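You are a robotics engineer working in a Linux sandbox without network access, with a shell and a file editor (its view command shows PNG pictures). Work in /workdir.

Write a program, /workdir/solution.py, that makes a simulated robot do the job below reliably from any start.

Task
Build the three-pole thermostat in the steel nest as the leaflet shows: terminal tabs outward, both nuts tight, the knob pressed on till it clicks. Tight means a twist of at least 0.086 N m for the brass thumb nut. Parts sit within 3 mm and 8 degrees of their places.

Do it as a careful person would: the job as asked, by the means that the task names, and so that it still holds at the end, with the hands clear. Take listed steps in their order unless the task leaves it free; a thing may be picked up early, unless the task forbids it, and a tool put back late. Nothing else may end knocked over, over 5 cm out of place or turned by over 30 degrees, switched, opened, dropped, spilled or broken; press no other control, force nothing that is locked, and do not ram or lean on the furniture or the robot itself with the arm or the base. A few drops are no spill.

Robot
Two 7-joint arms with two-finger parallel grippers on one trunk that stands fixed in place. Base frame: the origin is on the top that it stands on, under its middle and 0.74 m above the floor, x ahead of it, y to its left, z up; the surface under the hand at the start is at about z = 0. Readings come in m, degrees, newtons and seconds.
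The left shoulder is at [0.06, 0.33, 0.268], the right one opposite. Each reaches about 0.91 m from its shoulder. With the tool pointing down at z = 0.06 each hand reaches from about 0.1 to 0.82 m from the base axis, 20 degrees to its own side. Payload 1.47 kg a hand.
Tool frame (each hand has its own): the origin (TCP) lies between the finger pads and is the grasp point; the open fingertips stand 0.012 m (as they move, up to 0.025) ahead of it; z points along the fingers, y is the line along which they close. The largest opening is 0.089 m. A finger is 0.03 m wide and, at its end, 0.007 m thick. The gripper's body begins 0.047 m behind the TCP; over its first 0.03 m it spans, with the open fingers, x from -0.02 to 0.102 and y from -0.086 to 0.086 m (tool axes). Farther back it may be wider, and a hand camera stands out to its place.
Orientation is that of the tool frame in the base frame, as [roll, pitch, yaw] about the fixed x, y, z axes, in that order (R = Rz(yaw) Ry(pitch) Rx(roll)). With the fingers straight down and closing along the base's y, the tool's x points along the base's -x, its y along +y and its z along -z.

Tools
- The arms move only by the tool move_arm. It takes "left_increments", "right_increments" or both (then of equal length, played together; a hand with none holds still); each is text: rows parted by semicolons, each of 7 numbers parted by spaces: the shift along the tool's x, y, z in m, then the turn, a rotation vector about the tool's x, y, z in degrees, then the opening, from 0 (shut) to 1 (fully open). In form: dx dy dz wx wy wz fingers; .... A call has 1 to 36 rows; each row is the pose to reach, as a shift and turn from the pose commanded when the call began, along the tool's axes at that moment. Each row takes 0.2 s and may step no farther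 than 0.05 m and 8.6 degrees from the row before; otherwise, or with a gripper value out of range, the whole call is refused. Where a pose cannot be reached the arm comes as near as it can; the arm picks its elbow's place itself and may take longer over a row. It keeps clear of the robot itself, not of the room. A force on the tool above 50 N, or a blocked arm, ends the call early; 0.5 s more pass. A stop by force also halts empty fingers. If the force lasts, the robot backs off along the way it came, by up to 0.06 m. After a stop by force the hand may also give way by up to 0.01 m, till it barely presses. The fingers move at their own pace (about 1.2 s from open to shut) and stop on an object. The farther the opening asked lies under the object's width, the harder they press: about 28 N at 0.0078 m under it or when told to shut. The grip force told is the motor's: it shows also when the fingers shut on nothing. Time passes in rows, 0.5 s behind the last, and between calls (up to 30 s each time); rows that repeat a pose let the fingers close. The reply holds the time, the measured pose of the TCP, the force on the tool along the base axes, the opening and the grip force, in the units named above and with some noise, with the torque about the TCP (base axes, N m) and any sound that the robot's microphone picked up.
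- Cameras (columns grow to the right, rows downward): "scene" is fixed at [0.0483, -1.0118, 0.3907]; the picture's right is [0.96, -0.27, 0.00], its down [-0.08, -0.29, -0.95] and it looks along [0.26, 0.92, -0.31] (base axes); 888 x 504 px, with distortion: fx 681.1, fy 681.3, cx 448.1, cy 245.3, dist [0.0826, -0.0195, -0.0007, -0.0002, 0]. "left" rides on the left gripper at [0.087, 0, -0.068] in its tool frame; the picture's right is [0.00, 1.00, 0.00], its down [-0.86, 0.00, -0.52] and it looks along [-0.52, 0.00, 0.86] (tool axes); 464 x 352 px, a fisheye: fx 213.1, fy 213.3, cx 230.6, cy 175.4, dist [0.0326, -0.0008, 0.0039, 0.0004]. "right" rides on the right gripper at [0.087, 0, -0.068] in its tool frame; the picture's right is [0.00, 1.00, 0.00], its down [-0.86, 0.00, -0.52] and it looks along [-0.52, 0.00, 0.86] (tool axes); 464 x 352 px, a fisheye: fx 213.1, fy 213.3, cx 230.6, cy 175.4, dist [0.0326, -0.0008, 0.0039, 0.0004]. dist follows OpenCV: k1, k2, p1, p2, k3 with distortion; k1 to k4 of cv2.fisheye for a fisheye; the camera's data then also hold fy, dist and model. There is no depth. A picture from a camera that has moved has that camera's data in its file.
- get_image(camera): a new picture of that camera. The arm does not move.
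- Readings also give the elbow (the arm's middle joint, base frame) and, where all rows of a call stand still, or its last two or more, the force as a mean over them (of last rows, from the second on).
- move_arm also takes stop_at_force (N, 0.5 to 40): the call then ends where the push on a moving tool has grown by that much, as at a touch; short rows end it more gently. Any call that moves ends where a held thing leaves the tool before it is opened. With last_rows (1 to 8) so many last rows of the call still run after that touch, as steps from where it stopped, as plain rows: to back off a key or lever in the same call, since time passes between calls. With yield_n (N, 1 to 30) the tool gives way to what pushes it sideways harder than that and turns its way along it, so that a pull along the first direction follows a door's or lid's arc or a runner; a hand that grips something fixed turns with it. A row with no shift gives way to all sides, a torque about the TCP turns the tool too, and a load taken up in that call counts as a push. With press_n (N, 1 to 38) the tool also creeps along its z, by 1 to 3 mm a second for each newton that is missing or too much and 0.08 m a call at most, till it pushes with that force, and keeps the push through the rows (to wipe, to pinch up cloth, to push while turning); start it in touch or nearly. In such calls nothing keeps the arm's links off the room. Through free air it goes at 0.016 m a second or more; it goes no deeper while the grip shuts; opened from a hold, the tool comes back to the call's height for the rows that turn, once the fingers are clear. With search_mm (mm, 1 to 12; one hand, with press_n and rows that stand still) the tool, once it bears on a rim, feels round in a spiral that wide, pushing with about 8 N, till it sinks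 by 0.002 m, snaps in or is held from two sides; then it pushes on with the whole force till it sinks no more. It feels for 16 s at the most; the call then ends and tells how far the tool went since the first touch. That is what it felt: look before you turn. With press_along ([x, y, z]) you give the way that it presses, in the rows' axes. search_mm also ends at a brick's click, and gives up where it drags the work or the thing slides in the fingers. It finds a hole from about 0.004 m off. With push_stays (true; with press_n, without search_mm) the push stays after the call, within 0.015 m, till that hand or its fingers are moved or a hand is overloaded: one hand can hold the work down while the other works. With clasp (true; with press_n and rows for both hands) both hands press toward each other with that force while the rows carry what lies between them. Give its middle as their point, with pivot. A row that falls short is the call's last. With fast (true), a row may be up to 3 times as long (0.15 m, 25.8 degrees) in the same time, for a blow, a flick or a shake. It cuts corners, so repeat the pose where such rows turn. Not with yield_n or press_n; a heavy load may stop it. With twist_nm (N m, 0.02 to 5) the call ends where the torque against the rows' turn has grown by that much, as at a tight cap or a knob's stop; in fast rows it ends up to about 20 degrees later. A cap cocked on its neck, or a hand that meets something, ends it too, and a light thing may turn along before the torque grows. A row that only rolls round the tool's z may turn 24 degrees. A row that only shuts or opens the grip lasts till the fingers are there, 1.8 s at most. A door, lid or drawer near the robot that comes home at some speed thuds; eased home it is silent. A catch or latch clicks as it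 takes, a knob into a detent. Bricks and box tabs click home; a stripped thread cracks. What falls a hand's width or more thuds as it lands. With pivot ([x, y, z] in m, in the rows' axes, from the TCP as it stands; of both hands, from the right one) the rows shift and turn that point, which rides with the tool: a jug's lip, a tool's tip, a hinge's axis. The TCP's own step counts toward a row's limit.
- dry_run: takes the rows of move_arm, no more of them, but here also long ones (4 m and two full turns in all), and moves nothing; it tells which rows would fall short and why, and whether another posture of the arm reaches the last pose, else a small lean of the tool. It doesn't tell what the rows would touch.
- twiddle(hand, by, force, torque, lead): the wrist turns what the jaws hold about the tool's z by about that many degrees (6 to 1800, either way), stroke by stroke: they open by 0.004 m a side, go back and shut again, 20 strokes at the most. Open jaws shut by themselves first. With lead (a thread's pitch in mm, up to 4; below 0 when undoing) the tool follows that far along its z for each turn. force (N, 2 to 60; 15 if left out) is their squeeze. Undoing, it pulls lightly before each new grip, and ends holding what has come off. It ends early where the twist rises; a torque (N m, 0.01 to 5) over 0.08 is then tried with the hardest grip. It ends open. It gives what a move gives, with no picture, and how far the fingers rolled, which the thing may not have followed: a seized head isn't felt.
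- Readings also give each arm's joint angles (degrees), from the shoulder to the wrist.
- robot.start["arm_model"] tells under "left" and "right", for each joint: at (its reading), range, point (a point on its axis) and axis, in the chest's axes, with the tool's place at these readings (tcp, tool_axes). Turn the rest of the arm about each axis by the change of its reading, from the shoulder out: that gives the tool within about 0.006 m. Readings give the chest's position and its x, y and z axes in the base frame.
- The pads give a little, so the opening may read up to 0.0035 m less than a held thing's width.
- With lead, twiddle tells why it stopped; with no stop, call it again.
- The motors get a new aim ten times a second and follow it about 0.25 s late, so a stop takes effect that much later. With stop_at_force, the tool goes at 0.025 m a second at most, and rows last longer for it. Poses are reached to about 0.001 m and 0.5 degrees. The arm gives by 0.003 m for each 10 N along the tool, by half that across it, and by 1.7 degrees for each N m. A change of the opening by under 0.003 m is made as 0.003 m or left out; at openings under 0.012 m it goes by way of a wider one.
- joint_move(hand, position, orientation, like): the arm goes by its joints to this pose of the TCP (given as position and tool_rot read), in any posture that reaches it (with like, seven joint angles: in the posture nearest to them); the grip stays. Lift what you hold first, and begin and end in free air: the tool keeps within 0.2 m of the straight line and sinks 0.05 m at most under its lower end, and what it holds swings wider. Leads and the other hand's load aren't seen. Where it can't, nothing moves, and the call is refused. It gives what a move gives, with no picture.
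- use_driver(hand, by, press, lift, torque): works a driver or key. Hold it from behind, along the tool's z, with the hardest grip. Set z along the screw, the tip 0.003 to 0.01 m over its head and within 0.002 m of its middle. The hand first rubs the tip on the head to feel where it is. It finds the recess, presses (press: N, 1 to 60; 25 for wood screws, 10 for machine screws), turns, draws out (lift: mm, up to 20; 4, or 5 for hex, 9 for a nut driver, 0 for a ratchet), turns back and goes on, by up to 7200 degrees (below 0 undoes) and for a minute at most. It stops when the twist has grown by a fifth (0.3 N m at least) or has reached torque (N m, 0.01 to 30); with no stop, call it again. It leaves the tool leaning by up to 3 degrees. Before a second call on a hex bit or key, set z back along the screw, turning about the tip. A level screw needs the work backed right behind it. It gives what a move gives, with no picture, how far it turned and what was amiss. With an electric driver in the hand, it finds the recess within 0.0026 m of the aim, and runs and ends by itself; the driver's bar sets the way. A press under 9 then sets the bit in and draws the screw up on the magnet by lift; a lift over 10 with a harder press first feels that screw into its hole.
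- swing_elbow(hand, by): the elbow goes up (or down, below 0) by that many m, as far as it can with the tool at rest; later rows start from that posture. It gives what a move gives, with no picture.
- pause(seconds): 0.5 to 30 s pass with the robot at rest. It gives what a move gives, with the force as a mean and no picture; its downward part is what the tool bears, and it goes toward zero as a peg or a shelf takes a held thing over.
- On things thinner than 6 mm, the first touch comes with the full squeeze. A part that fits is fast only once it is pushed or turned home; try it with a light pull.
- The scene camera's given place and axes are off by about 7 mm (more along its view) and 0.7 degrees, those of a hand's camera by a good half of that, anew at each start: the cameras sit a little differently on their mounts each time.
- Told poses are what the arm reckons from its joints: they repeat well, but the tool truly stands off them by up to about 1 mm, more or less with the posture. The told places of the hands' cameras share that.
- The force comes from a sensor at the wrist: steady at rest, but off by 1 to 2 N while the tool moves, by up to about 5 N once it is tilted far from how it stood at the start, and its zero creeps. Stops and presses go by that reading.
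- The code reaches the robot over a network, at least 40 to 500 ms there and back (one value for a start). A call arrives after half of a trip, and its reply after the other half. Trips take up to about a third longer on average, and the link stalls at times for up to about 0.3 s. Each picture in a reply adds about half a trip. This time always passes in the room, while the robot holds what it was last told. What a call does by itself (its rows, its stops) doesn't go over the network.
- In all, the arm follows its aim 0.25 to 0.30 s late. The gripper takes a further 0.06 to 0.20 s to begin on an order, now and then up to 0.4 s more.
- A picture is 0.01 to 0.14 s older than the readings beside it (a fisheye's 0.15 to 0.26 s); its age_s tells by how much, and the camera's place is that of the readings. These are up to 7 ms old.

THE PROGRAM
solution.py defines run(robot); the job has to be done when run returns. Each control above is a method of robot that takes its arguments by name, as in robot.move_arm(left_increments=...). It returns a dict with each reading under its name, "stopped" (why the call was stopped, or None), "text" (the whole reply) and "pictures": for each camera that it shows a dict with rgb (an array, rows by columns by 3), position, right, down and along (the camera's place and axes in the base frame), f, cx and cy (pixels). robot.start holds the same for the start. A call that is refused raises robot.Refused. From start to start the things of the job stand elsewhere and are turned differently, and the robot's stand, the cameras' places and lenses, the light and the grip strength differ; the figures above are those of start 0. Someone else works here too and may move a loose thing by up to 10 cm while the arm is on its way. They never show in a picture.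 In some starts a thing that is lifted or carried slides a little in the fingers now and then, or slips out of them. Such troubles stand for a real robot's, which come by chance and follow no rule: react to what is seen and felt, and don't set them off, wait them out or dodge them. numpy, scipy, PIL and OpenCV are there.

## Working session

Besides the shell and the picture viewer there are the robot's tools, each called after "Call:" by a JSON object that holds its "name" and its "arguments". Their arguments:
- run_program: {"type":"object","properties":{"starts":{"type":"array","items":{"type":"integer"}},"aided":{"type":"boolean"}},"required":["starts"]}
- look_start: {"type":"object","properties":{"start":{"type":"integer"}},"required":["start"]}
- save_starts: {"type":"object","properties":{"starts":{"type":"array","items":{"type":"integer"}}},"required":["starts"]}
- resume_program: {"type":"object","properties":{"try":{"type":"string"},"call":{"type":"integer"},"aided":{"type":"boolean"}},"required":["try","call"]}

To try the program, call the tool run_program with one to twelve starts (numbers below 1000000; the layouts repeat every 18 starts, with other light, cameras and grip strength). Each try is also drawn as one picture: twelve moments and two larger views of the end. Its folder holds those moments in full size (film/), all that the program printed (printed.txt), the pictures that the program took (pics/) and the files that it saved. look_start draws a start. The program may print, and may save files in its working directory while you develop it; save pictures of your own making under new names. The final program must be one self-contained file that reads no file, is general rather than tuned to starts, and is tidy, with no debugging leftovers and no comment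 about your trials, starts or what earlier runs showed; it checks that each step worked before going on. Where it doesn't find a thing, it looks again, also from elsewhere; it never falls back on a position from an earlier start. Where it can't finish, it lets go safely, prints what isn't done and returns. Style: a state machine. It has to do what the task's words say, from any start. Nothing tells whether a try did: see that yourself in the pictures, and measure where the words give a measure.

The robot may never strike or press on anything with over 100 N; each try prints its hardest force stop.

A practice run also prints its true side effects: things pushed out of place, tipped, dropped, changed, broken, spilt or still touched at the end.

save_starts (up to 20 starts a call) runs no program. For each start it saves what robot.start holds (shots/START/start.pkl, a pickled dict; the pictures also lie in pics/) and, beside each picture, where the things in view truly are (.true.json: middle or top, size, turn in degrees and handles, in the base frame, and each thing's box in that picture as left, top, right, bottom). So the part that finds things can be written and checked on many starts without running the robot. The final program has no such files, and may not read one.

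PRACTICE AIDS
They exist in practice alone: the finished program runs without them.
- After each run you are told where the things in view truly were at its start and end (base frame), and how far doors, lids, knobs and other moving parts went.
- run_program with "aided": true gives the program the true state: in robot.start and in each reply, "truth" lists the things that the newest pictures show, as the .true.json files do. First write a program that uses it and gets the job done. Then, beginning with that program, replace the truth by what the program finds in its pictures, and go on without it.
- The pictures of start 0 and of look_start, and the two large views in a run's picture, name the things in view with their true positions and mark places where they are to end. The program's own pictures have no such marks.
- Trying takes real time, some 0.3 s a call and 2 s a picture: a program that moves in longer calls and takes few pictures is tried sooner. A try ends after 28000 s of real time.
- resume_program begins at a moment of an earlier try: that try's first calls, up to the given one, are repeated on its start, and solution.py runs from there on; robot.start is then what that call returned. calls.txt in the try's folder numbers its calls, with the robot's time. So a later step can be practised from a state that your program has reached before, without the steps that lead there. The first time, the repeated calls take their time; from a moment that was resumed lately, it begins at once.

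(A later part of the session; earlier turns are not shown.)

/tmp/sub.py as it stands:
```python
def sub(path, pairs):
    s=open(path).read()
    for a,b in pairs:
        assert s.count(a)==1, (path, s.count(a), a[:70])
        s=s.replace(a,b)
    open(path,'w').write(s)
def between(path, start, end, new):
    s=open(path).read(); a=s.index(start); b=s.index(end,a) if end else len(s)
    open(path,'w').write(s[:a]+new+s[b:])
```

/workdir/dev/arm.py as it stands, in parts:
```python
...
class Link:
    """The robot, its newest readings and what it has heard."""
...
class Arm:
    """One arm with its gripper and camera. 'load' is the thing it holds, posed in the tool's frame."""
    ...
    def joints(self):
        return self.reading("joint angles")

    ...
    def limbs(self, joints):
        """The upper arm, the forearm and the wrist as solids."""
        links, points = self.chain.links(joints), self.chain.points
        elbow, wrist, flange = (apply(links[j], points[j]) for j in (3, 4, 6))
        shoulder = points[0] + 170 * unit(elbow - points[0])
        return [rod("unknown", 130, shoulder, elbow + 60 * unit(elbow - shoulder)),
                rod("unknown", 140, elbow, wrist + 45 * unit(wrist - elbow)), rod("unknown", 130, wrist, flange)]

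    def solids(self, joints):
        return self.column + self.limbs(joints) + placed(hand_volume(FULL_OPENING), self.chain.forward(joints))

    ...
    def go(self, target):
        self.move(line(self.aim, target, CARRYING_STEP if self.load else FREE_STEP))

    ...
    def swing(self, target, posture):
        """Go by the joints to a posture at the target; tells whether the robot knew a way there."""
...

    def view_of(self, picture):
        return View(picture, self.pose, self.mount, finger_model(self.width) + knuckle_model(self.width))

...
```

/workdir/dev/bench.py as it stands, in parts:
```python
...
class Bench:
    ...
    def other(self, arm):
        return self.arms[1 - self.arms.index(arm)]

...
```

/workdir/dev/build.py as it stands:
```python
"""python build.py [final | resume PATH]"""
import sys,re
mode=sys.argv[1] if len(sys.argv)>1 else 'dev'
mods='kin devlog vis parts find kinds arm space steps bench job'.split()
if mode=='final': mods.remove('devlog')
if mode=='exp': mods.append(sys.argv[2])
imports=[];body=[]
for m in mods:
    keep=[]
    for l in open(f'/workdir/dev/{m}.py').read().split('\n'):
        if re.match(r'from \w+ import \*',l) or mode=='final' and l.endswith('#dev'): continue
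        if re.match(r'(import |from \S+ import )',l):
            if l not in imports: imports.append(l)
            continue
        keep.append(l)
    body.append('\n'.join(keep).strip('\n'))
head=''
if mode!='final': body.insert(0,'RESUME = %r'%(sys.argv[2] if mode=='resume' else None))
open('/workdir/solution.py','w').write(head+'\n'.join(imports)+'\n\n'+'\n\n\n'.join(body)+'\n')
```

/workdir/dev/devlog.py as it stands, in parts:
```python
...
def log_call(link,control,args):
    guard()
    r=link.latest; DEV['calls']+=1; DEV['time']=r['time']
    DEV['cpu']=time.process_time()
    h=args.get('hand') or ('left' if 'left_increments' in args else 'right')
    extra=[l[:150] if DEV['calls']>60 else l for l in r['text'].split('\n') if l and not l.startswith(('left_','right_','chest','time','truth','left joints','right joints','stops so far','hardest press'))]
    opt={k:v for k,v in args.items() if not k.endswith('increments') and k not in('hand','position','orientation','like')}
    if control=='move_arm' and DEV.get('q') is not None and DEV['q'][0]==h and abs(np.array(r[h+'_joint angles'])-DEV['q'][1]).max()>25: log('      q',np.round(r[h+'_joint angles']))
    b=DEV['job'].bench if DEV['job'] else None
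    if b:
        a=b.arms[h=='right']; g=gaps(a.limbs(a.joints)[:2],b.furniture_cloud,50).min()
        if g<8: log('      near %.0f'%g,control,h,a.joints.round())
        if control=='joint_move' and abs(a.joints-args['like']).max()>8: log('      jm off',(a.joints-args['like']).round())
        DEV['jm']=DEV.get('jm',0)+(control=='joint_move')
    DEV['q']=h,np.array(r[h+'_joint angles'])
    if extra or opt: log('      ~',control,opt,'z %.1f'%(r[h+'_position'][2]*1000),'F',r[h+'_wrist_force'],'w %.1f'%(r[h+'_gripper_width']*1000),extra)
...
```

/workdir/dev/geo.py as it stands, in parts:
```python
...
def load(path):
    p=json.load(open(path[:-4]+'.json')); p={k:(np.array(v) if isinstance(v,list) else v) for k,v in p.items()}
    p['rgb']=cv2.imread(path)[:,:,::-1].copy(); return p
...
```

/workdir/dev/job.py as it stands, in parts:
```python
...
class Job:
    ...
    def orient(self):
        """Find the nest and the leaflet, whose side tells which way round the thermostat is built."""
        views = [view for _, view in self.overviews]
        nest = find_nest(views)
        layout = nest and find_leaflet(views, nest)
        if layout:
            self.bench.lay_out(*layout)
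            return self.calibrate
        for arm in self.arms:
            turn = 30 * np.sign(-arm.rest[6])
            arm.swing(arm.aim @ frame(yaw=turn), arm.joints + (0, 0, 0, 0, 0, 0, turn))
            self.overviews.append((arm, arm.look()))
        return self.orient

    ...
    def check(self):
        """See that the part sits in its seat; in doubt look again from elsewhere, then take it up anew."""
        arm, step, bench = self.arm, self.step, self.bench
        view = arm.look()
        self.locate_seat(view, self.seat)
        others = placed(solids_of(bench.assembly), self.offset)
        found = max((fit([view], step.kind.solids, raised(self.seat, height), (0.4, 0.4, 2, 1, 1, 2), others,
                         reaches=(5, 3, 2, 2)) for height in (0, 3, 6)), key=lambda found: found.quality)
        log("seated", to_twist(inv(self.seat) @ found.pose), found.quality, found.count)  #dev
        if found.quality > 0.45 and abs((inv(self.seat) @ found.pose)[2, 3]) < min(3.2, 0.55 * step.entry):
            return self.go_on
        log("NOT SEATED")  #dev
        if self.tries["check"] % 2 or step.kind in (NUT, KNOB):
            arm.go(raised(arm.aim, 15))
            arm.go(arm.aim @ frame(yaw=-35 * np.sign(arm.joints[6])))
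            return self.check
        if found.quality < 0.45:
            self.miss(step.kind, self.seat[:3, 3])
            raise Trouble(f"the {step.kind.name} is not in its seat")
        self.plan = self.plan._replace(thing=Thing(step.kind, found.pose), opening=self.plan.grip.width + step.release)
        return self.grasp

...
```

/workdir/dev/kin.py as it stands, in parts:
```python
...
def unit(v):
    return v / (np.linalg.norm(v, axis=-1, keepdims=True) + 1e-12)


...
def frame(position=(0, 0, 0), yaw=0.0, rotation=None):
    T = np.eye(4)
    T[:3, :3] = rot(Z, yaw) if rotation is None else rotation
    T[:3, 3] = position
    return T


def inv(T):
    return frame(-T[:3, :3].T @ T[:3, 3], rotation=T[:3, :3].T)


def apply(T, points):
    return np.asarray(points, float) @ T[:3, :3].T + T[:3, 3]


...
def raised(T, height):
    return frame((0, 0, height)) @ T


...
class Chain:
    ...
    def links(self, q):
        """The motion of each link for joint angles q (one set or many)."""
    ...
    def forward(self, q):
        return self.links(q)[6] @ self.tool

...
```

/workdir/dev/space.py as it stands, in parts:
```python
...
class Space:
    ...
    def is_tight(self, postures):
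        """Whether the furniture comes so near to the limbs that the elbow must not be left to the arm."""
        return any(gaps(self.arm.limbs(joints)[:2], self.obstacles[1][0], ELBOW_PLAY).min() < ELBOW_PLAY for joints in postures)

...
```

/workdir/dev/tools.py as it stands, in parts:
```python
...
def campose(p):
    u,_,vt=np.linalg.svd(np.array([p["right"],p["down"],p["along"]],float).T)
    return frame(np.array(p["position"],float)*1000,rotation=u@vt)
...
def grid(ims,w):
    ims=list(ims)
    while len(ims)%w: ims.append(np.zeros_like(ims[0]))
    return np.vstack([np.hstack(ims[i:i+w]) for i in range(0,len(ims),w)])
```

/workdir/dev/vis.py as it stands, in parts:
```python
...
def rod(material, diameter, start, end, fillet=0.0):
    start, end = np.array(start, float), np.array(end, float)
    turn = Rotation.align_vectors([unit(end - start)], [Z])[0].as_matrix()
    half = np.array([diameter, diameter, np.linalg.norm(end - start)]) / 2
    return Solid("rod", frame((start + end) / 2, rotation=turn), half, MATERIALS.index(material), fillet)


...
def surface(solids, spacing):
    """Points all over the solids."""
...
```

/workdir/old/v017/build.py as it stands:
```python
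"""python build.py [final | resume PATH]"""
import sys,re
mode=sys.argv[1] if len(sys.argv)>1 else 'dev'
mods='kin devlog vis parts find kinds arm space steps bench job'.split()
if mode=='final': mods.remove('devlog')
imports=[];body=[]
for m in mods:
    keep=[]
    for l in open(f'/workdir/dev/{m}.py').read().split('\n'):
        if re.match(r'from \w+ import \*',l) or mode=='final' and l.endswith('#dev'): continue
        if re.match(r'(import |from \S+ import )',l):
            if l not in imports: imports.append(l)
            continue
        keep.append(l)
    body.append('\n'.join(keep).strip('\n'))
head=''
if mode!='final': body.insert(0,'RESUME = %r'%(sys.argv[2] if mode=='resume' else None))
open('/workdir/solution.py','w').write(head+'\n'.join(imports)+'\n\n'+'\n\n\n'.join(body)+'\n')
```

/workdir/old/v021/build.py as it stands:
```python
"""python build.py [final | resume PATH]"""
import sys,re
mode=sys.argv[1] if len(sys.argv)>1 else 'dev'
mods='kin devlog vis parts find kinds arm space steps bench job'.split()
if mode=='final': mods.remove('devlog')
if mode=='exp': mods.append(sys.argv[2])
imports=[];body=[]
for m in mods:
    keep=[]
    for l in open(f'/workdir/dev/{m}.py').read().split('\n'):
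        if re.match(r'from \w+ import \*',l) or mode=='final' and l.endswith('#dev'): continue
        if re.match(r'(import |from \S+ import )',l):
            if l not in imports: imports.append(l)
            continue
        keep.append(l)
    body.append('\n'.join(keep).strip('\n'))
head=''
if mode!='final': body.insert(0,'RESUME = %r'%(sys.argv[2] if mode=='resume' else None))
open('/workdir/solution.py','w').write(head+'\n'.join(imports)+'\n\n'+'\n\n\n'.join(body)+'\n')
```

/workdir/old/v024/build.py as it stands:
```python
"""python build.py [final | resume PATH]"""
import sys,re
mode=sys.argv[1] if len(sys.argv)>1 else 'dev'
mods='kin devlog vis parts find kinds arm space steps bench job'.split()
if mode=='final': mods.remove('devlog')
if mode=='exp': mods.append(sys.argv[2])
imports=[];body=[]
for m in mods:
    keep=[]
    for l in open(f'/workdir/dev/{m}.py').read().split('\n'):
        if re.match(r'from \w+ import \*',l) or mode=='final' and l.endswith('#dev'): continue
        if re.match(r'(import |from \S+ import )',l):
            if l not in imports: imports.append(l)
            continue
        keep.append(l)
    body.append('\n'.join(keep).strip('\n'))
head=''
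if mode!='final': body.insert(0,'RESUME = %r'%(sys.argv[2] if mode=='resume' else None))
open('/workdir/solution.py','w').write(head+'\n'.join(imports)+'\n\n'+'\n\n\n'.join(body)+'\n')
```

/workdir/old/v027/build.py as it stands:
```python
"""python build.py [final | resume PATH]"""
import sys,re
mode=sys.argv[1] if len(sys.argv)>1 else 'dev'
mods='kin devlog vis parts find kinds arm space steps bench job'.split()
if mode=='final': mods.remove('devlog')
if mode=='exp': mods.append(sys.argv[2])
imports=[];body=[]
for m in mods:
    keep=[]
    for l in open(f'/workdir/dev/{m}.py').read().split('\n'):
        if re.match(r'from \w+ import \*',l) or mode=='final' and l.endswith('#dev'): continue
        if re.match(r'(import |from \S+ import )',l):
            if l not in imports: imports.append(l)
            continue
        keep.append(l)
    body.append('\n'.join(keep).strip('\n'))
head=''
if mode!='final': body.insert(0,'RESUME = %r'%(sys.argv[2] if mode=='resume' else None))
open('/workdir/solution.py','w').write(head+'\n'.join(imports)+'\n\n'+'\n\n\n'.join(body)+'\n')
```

```bash
cd /workdir/dev; PYTHONPATH=/tmp python - <<'E'
from sub import *
sub('arm.py',[('''        """The upper arm, the forearm and the wrist as solids."""
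''','''        """The upper arm, the forearm with its outward bulge at the elbow, and the wrist as solids."""
'''),
('''        shoulder = points[0] + 170 * unit(elbow - points[0])
        return [rod("unknown", 130, shoulder, elbow + 60 * unit(elbow - shoulder)),
                rod("unknown", 140, elbow, wrist + 45 * unit(wrist - elbow)), rod("unknown", 130, wrist, flange)]
''','''        shoulder, along = points[0] + 170 * unit(elbow - points[0]), unit(wrist - elbow)
        bulge = elbow + 62 * np.sign(points[0, 1]) * links[3][:3, 1]
        return [rod("unknown", 130, shoulder, elbow + 60 * unit(elbow - shoulder)),
                rod("unknown", 95, bulge - 45 * along, bulge + 130 * along),
                rod("unknown", 140, elbow, wrist + 45 * along), rod("unknown", 130, wrist, flange)]
''')])
E
python - <<'E'
from tools import *
from bench import *
ims=[]
for n in (14,11,4,17):
    class R: start=pickle.load(open(f'/workdir/shots/{n}/start.pkl','rb'))
    p=R.start['pictures']['scene']; T=campose(p); im=np.ascontiguousarray(p['rgb'][...,::-1]); im=cv2.copyMakeBorder(im,0,0,0,0,cv2.BORDER_CONSTANT)
    for h in('left','right'):
        a=Arm(Link(R),h)
        for s,c in zip(a.limbs(a.joints),((255,0,0),(0,0,255),(0,200,0),(200,200,0))):
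            P=apply(inv(T),surface([s],12.)); P=P[P[:,2]>60]
            if len(P)<3: continue
            u=(P[:,:2]/P[:,2:]*p['f']+(p['cx'],p['cy'])).astype(np.int32); cv2.polylines(im,[cv2.convexHull(u)],True,c,2)
    ims.append(im)
cv2.imwrite('/tmp/a.png',cv2.resize(grid(ims,2),None,fx=.7,fy=.7,interpolation=cv2.INTER_AREA))
E
```

```text
(no output)
```

View /tmp/a.png

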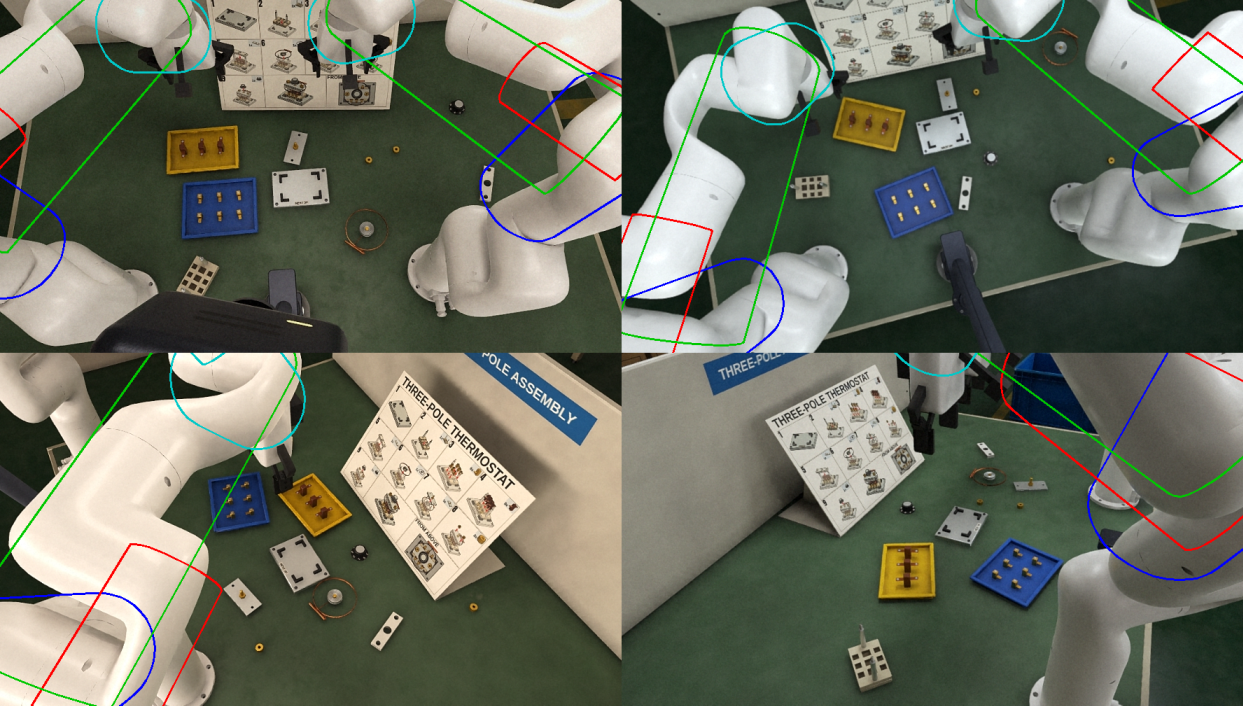

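```bash
cd /workdir/dev; PYTHONPATH=/tmp python - <<'E'
from sub import *
sub('arm.py',[('''        """The upper arm, the forearm with its outward bulge at the elbow, and the wrist as solids."""
''','''        """The upper arm, the forearm with its outward bulges at both ends, and the wrist as solids."""
'''),
('''        bulge = elbow + 62 * np.sign(points[0, 1]) * links[3][:3, 1]
''','''        upper, lower = (np.sign(points[0, 1]) * links[j][:3, 1] for j in (3, 4))
'''),
('''                rod("unknown", 95, bulge - 45 * along, bulge + 130 * along),
''','''                rod("unknown", 95, elbow + 62 * upper - 45 * along, elbow + 62 * upper + 130 * along),
                rod("unknown", 80, wrist + 48 * lower - 110 * along, wrist + 48 * lower + 35 * along),
'''),
('''    def view_of(self, picture):
''','''    def turn_wrist(self, angle):
        """Turn the last joint and no other."""
        posture = self.joints + (0, 0, 0, 0, 0, 0, angle)
        self.swing(self.aim @ inv(self.chain.forward(self.joints)) @ self.chain.forward(posture), posture)

    def view_of(self, picture):
''')])
sub('job.py',[('''            turn = 30 * np.sign(-arm.rest[6])
            arm.swing(arm.aim @ frame(yaw=turn), arm.joints + (0, 0, 0, 0, 0, 0, turn))
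''','''            arm.turn_wrist(-40 * np.sign(arm.rest[6]))
'''),
('''            arm.go(raised(arm.aim, 15))
            arm.go(arm.aim @ frame(yaw=-35 * np.sign(arm.joints[6])))
''','''            arm.go(raised(arm.aim, max(10, 118 - arm.aim[2, 3])))
            arm.turn_wrist(-35 * np.sign(arm.joints[6]))
''')])
sub('space.py',[('self.arm.limbs(joints)[:2]','self.arm.limbs(joints)[:-1]')])
sub('devlog.py',[('a.limbs(a.joints)[:2]','a.limbs(a.joints)')])
E
grep -n "def rod" -A5 vis.py | head -8; (OMP_NUM_THREADS=1 python fake.py 0 1 2 3 4 6 7 8 9 > /tmp/f1.txt 2>&1 &  OMP_NUM_THREADS=1 python fake.py 5 10 11 12 13 14 15 16 17 > /tmp/f2.txt 2>&1; wait); sleep 45; cat /tmp/f1.txt /tmp/f2.txt | grep -v "is built" | cut -c1-210
```

```text
30:def rod(material, diameter, start, end, fillet=0.0):
31-    start, end = np.array(start, float), np.array(end, float)
32-    turn = Rotation.align_vectors([unit(end - start)], [Z])[0].as_matrix()
33-    half = np.array([diameter, diameter, np.linalg.norm(end - start)]) / 2
34-    return Solid("rod", frame((start + end) / 2, rotation=turn), half, MATERIALS.index(material), fillet)
35-
Still running in the background as job /tmp/bash_jobs.1000/582506bad3d9 (pid 8714).
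```

```bash
cat /tmp/f1.txt /tmp/f2.txt | grep -v "is built" | cut -c1-210
```

```text
carry: no free way for the right hand
carry: no free way for the right hand
0 t565 cpu58 sw19 swR57*shift(91,130) swR21 teR40 teR36 teR40 teL26 teL42 teL36 brL14 brL25 brL25 yoR55*shift(291,49) yoR14 caR18 brR17 nuR12 nuR19 knR5
1 t571 cpu76 sw21 swL13 teL60 teR29 teR46 teR45 teR81 teR33*shift(171,115) teR47 brR16 brR24 brR35 yoR8 caR23 brR17 nuL12 nuR42*shift(452,-124) nuR7 knR30
2 t531 cpu52 sw23 swR39*shift(495,-177) swR73 teR26 teR45 teR28 teR40 teR38 teR37 brR16 brR26 brR26 yoL38 caL9 brR17 nuR8 nuR30 knR10
3 t561 cpu115 sw27 swR56*shift(433,-189) swR8 teR47 teR30 teR42 teR27 teR44 teR25 brR17 brR29 brR29 yoR18 caR21 brR19 nuR9 nuR92*shift(274,51) nuR17 knL44*shift(233,-68) knL3
4 t624 cpu74 sw21 swL7 teL38 teL28 teL39 teL27 teL37 teL27 brL14 brL25 brL25 yoR7 caR17 brL37*shift(220,-119) brL10 nuR40*shift(501,-358) nuR9 nuR49*shift(501,-398) nuR8 knR0
6 t508 cpu42 sw19 swR22 teR33 teR36 teR32 teR35 teR32 teR36 brR13 brR25 brR26 yoR8 caR15 brR66*shift(498,-308) brR12 nuR11 nuR69 knR14
7 t552 cpu39 sw22 swR57 teR42 teR30 teR39 teR30 teR36 teR27 brR16 brR28 brR31 yoL10 caL27 brL26 nuR10 nuR45 knR3
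8 t571 cpu43 sw23 swL92*shift(487,256) swL11 teL34 teR39 teR32 teR43 teR36 teR45 brR24 brR39 brR39 yoR19 caR13 brL40 nuR12 nuR77 knR4
9 t596 cpu56 sw15 swL21 teL53 teL43 teR47 teR44 teR55 teR47 brR22 brL28 brL28 yoL9 caL27 brL17 nuR7 nuL82*shift(257,-81) nuL12 knL2
5 t588 cpu56 sw20 swL32*shift(135,-133) swL24 teL39 teL28 teL38 teL29 teL37 teL26 brL27 brL45 brL43 yoL15 caL26 brR41*shift(455,-137) brR14 nuR7 nuR25*shift(455,-97) nuR9 knR1
10 t683 cpu58 sw26 swL71*shift(485,404) swL11 teR44 teR36 teR49 teR36*shift(207,82) teR30 teR56*shift(207,82) teR43 teR60*shift(207,82) teR29 brR25 brR42 brL28 yoL10 caL23 brR80*shift(491,-395) brR14 nuR9 nuR16
11 t565 cpu65 sw29 swR32 teR28 teR40 teR30 teR40 teR26 teR73 brR16 brR31 brR35 yoR20 caR5 brR15 nuR7 nuR40*shift(449,-98) nuR8 knL5
12 t584 cpu114 sw21 swR8 teR28 teR39 teR30 teR40 teR28 teR94 brR20 brR39 brR43 yoR10 caR8 brR39*shift(485,-252) brR16 nuR47*shift(246,67) nuR10 nuR59*shift(445,-92) nuR9 knL23
13 t544 cpu35 sw16 swL9 teL58 teL44 teL49 teR39 teR49 teR46 brR25 brR40 brL29 yoL21 caL20 brR16 nuR7 nuR42 knR3
14 t595 cpu62 sw20 swL61*shift(515,275) swL8 teL65 teR28 teR44 teR31 teR50 teR34 brR16 brR31 brR38 yoR73 caL33*shift(116,-125) caL22 brL13 nuL20 nuL30 knR4
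15 t509 cpu31 sw13 swL26 teL40 teL30 teL42 teL32 teL45 teL39 brL16 brL26 brL27 yoR17 caR33 brR11 nuR8 nuR8 knR16
approach: the right hand does not get there
Traceback (most recent call last):
  File "/workdir/dev/fake.py", line 53, in <module>
    j.run(j.orient); print(n,'t%.0f cpu%.0f sw%d'%(r.t,time.time()-t,r.swings),*j.notes,flush=True)
    ~~~~~^^^^^^^^^^
  File "/workdir/dev/job.py", line 32, in run
    state = state()
  File "/workdir/dev/job.py", line 427, in survey
    over_nest = bench.from_nest(view.tool[:3, 3]) < NEST_RADIUS
                                ^^^^^^^^^
AttributeError: 'NoneType' object has no attribute 'tool'
```

```bash
cd /workdir/dev; (OMP_NUM_THREADS=1 python fake.py 0 -v > /tmp/f1.txt 2>&1 &  OMP_NUM_THREADS=1 python fake.py 16 -v > /tmp/f2.txt 2>&1; wait); grep -B7 -A4 "TROUBLE" /tmp/f1.txt | cut -c1-190 | head -40; echo; grep -B12 "TROUBLE" /tmp/f2.txt | cut -c1-190
```

```text
  30   45.0       q [ 62.   2. -17. 139.   7.  40.  48.]
  32   49.2 shown body(222,233,-124|1.00) None
  32   49.2 == grasp switch body
  35   55.7       ~ move_arm {'stop_at_force': 9} z 60.2 F [0.0, 0.0, 0.0] w 22.5 []
  36   57.0 width 8.50 tool off [ 0.01  0.    0.    0.   -0.   -0.  ]
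  36   57.0 == carry switch body
carry: no free way for the right hand
  36   57.0 TROUBLE no free way for the right hand
  36   57.0 == recover switch body
  38   60.2 == carry switch body
carry: no free way for the right hand
  38   60.2 TROUBLE no free way for the right hand
  38   60.2 == recover switch body
  40   62.8 == put_aside switch body
  40   62.8 == carry switch body
  40   62.8 route right [198. 205. 112.] [268. 142. 112.] [ 60.  19.   1. 113.  18.  52.  68.]

 237  398.7       ~ swing_elbow {'by': 0.2942358128698155} z 107.6 F [0.0, 0.0, 0.0] w 54.0 []
 237  398.7 elbow now None [-66.  92. 105. 139. -70. 101.  38.] (0.0012503267718856062, 6.23885135311425e-06)
 238  401.8       q [-93. 114. 104. 149. -68. 115.  78.]
 238  401.8 elbow 403.15 [-93. 114. 104. 149. -68. 115.  78.]
 239  401.8       ~ swing_elbow {'by': 0.40314750901428154} z 93.7 F [0.0, 0.0, 0.0] w 54.0 []
 239  401.8 elbow now None [-93. 114. 104. 149. -68. 115.  78.] (0.0020059610997887043, 2.737565090894302e-06)
 240  404.7       q [-128.  111.   95.  161.  -62.  106.  104.]
 240  404.7 elbow 387.96 [-128.  111.   95.  161.  -62.  106.  104.]
 241  404.7       ~ swing_elbow {'by': 0.38796323671112276} z 82.9 F [0.0, 0.0, 0.0] w 54.0 []
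 241  404.7 elbow now None [-128.  111.   95.  161.  -62.  106.  104.] (0.003201416351063626, 4.331449078200858e-06)
 241  404.7 posture off by [-109.  135.   95.   -6.  -84.   44.   76.] (0.0045734519299926776, 6.187784397474515e-06)
approach: the right hand does not get there
 241  404.7 TROUBLE the right hand does not get there
```

```bash
cd /workdir/dev; cat ../runs/031_start144/printed.txt ../runs/029_start126/printed.txt; grep -m3 "^ *[0-9]* *[0-9.]* plan" ../runs/031_start144/log.txt | cut -c1-220; grep -m2 " plan " /tmp/f1.txt | cut -c1-220; grep " route\| q \| plan " /tmp/f2.txt | tail -12 | cut -c1-200
```

```text
The thermostat is built.
The thermostat is built.
  40   77.9 plan left body(221,234,56|0.90) (8.5, 32, 35.0, 0.0) 22.50 cost 73.44 None [490.65 247.28   0.    -0.    -0.    56.46] leans -15.00 -15.00
  56  132.7 plan left body(491,247,56|1.00) (54, 6, 0.0, 0.0) 68 cost 23.66 0 [ 330.9  -150.07   12.01    0.     -0.    -89.8 ] leans 0.00 -0.00
  77  173.1 plan left term(238,20,-103|0.94) (10, 10, 0.0, -7.0) 24 cost 66.79 0 [ 349.84 -131.01   20.01   -0.     -0.     90.2 ] leans -0.00 -0.00
  28   41.6 plan right body(222,233,-124|1.00) (8.5, 32, 35.0, 0.0) 22.50 cost 73.41 None [ 91.67 130.13   0.     0.     0.   -79.  ] leans -15.00 -15.00
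  47   75.2 plan right body(292,169,-124|1.00) (54, 6, 0.0, 0.0) 68 cost 30.59 0 [ 330.48 -150.88   12.     -0.      0.    -90.24] leans 0.00 0.00
 217  365.7       q [-52.  -6.  24. 121.   2.  64.  62.]
 218  367.8       q [-44.  14.  30. 112.  -9.  56. 102.]
 219  369.9       q [-24.  32.  23. 103. -16.  49. 138.]
 223  375.5 route right [ 629. -373.  168.] [383. -48. 133.] [ 41.   0.   0. 134.  -0.  46. -49.]
 225  381.9       q [-47.  32.  68. 109. -33.  63.  90.]
 227  385.4       q [-48.  46.  88. 119. -50.  69.  42.]
 229  388.7       q [-40.  69. 100. 128. -67.  84.  -2.]
 234  394.3 plan right brac(246,-317,118|1.00) (40, 2, 0.0, 0.0) 54 cost 68.04 None [ 222.42   71.25    0.     -0.     -0.   -107.  ] leans -30.00 -30.00
 234  394.3 route right [383. -48. 123.] [ 247. -319.   83.] [-18. -24.  -0. 167.  23.  62.  28.]
 236  398.7       q [-66.  92. 105. 139. -70. 101.  38.]
 238  401.8       q [-93. 114. 104. 149. -68. 115.  78.]
 240  404.7       q [-128.  111.   95.  161.  -62.  106.  104.]
```

```bash
mkdir -p /tmp/o31 && cp /workdir/old/v031/*.py /tmp/o31/ && cd /tmp/o31 && ls | head -30 | tr '\n' ' '; sed -i 's#/workdir/dev'"'"')#/tmp/o31'"'"')#' fake.py; head -1 fake.py; (OMP_NUM_THREADS=1 python fake.py 10 1 2>&1 | cut -c1-250 & cd /workdir/dev; OMP_NUM_THREADS=1 python fake.py 17 2>&1 | cut -c1-250; wait)
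```

```text
arm.py bench.py devlog.py find.py job.py kin.py kinds.py parts.py space.py steps.py vis.py 
python3.13: can't open file '/tmp/o31/fake.py': [Errno 2] No such file or directory
The thermostat is built.
17 t514 cpu42 sw17 swL8 teL28 teL45 teL34 teL49 teL33 teR35 brR14 brR31 brR34 yoR12 caR10 brL40 nuL19 nuL12 knL0sed: can't read fake.py: No such file or directory
head: cannot open 'fake.py' for reading: No such file or directory
```

```bash
cd /tmp/o31; cp /workdir/dev/fake.py /workdir/dev/tools.py .; sed -i "1s#/workdir/dev#/tmp/o31#" fake.py; (OMP_NUM_THREADS=1 python fake.py 10 2>&1 | cut -c1-250 & OMP_NUM_THREADS=1 python fake.py 1 2>&1 | cut -c1-250; wait)
```

```text
The thermostat is built.
10 t689 cpu51 sw24 swL72*shift(485,404) swL11 teR44 teR36 teR49 teR36*shift(207,82) teR30 teR56*shift(207,82) teR43 teR60*shift(207,82) teR29 brR25 brR42 brL28 yoL10 caL23 brR80*shift(491,-395) brR14 nuR9 nuR16 knL17
The thermostat is built.
1 t571 cpu65 sw21 swL13 teL60 teR29 teR46 teR45 teR81 teR33*shift(171,115) teR47 brR16 brR24 brR35 yoR8 caR23 brR17 nuL12 nuR42*shift(452,-124) nuR7 knR30
```

```bash
cd /workdir/dev; python build.py exp xstart
```

```text
(no output)
```

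Call:
{"name": "run_program", "arguments": {"starts": [149,2001]}}

```text
start 149: the program ran to its end; ended at 291 s after 126 calls; force stops 0; side effects: none; picture: runs/039_start149/film.png
truly, at the start (base frame, m): ceramic switch body middle [0.157, -0.187, 0.036], turned 30.0 degrees; brass terminal middle [0.267, -0.093, 0.013], turned 1.0 degrees; brass terminal middle [0.311, -0.089, 0.013], turned 6.0 degrees; brass terminal middle [0.356, -0.085, 0.013], turned 11.0 degrees; brass terminal middle [0.263, -0.047, 0.013], turned 1.0 degrees; brass terminal middle [0.307, -0.043, 0.013], turned 6.0 degrees; brass terminal middle [0.351, -0.039, 0.013], turned 11.0 degrees; contact bridge middle [0.249, 0.144, 0.02], turned 30.0 degrees; contact bridge middle [0.288, 0.165, 0.02], turned 26.0 degrees; contact bridge middle [0.327, 0.185, 0.02], turned 22.0 degrees; pusher yoke middle [0.455, 0.124, 0.005], turned 65.0 degrees; sensor capsule middle [0.54, -0.114, 0.008], turned -56.0 degrees; spindle bracket middle [0.79, 0.02, 0.016], turned 52.0 degrees; brass thumb nut middle [0.79, -0.087, 0.005], turned -128.0 degrees; brass thumb nut middle [0.599, 0.034, 0.005], turned -89.0 degrees; dial knob middle [0.697, -0.135, 0.01], turned -13.0 degrees
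truly, at the end (base frame, m): ceramic switch body middle [0.5, 0.03, 0.048], turned 0.0 degrees; brass terminal middle [0.267, -0.093, 0.013], turned 1.0 degrees; brass terminal middle [0.311, -0.089, 0.013], turned 6.0 degrees; brass terminal middle [0.482, 0.053, 0.029], turned -180.0 degrees; brass terminal middle [0.263, -0.047, 0.013], turned 1.0 degrees; brass terminal middle [0.307, -0.043, 0.013], turned 6.0 degrees; brass terminal middle [0.351, -0.039, 0.013], turned 11.0 degrees; contact bridge middle [0.249, 0.144, 0.02], turned 30.0 degrees; contact bridge middle [0.288, 0.165, 0.02], turned 26.0 degrees; contact bridge middle [0.327, 0.185, 0.02], turned 22.0 degrees; pusher yoke middle [0.455, 0.124, 0.005], turned 65.0 degrees; sensor capsule middle [0.54, -0.114, 0.008], turned -56.0 degrees; spindle bracket middle [0.79, 0.02, 0.016], turned 52.0 degrees; brass thumb nut middle [0.79, -0.087, 0.005], turned -128.0 degrees; brass thumb nut middle [0.599, 0.034, 0.005], turned -89.0 degrees; dial knob middle [0.697, -0.135, 0.01], turned -13.0 degrees
The thermostat is built.
joint moves 14

start 2001: the program ran to its end; ended at 348 s after 160 calls; force stops 0; side effects: none; picture: runs/039_start2001/film.png
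truly, at the start (base frame, m): ceramic switch body middle [0.839, -0.09, 0.036], turned 129.0 degrees; brass terminal middle [0.643, 0.054, 0.013], turned 166.0 degrees; brass terminal middle [0.6, 0.061, 0.013], turned 171.0 degrees; brass terminal middle [0.556, 0.069, 0.013], turned 176.0 degrees; brass terminal middle [0.635, 0.008, 0.013], turned 166.0 degrees; brass terminal middle [0.592, 0.016, 0.013], turned 171.0 degrees; brass terminal middle [0.548, 0.024, 0.013], turned 176.0 degrees; contact bridge middle [0.598, -0.128, 0.02], turned -147.0 degrees; contact bridge middle [0.56, -0.15, 0.02], turned -151.0 degrees; contact bridge middle [0.522, -0.172, 0.02], turned -155.0 degrees; pusher yoke middle [0.323, 0.164, 0.005], turned -68.0 degrees; sensor capsule middle [0.262, -0.113, 0.008], turned 92.0 degrees; spindle bracket middle [0.245, 0.0, 0.016], turned 6.0 degrees; brass thumb nut middle [0.135, 0.068, 0.005], turned 117.0 degrees; brass thumb nut middle [0.078, -0.217, 0.005], turned -53.0 degrees; dial knob middle [0.158, 0.237, 0.01], turned -149.0 degrees
truly, at the end (base frame, m): ceramic switch body middle [0.4, -0.03, 0.048], turned 180.0 degrees; brass terminal middle [0.643, 0.054, 0.013], turned 166.0 degrees; brass terminal middle [0.42, -0.053, 0.029], turned 0.0 degrees; brass terminal middle [0.556, 0.069, 0.013], turned 176.0 degrees; brass terminal middle [0.635, 0.008, 0.013], turned 166.0 degrees; brass terminal middle [0.592, 0.016, 0.013], turned 171.0 degrees; brass terminal middle [0.548, 0.024, 0.013], turned 176.0 degrees; contact bridge middle [0.598, -0.128, 0.02], turned -147.0 degrees; contact bridge middle [0.56, -0.15, 0.02], turned -151.0 degrees; contact bridge middle [0.522, -0.172, 0.02], turned -155.0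 degrees; pusher yoke middle [0.323, 0.164, 0.005], turned -68.0 degrees; sensor capsule middle [0.262, -0.113, 0.008], turned 92.0 degrees; spindle bracket middle [0.245, 0.0, 0.016], turned 6.0 degrees; brass thumb nut middle [0.135, 0.068, 0.005], turned 117.0 degrees; brass thumb nut middle [0.078, -0.217, 0.005], turned -53.0 degrees; dial knob middle [0.158, 0.237, 0.01], turned -149.0 degrees
The thermostat is built.
joint moves 19
```

```bash
cd /workdir; for r in $(ls -d runs/*_start* | tail -2); do echo $r; grep "near\|jm off\|refused\|leant\|TROUBLE" $r/log.txt | cut -c1-150; done; cd dev; python build.py; mkdir -p ../old/v040; cp kin.py devlog.py vis.py parts.py find.py kinds.py arm.py space.py steps.py bench.py job.py ../old/v040/
```

```text
runs/039_start149
runs/039_start2001
   6   18.1       jm off [ 9. -0. -9.  0. -0. -0.  0.]
```

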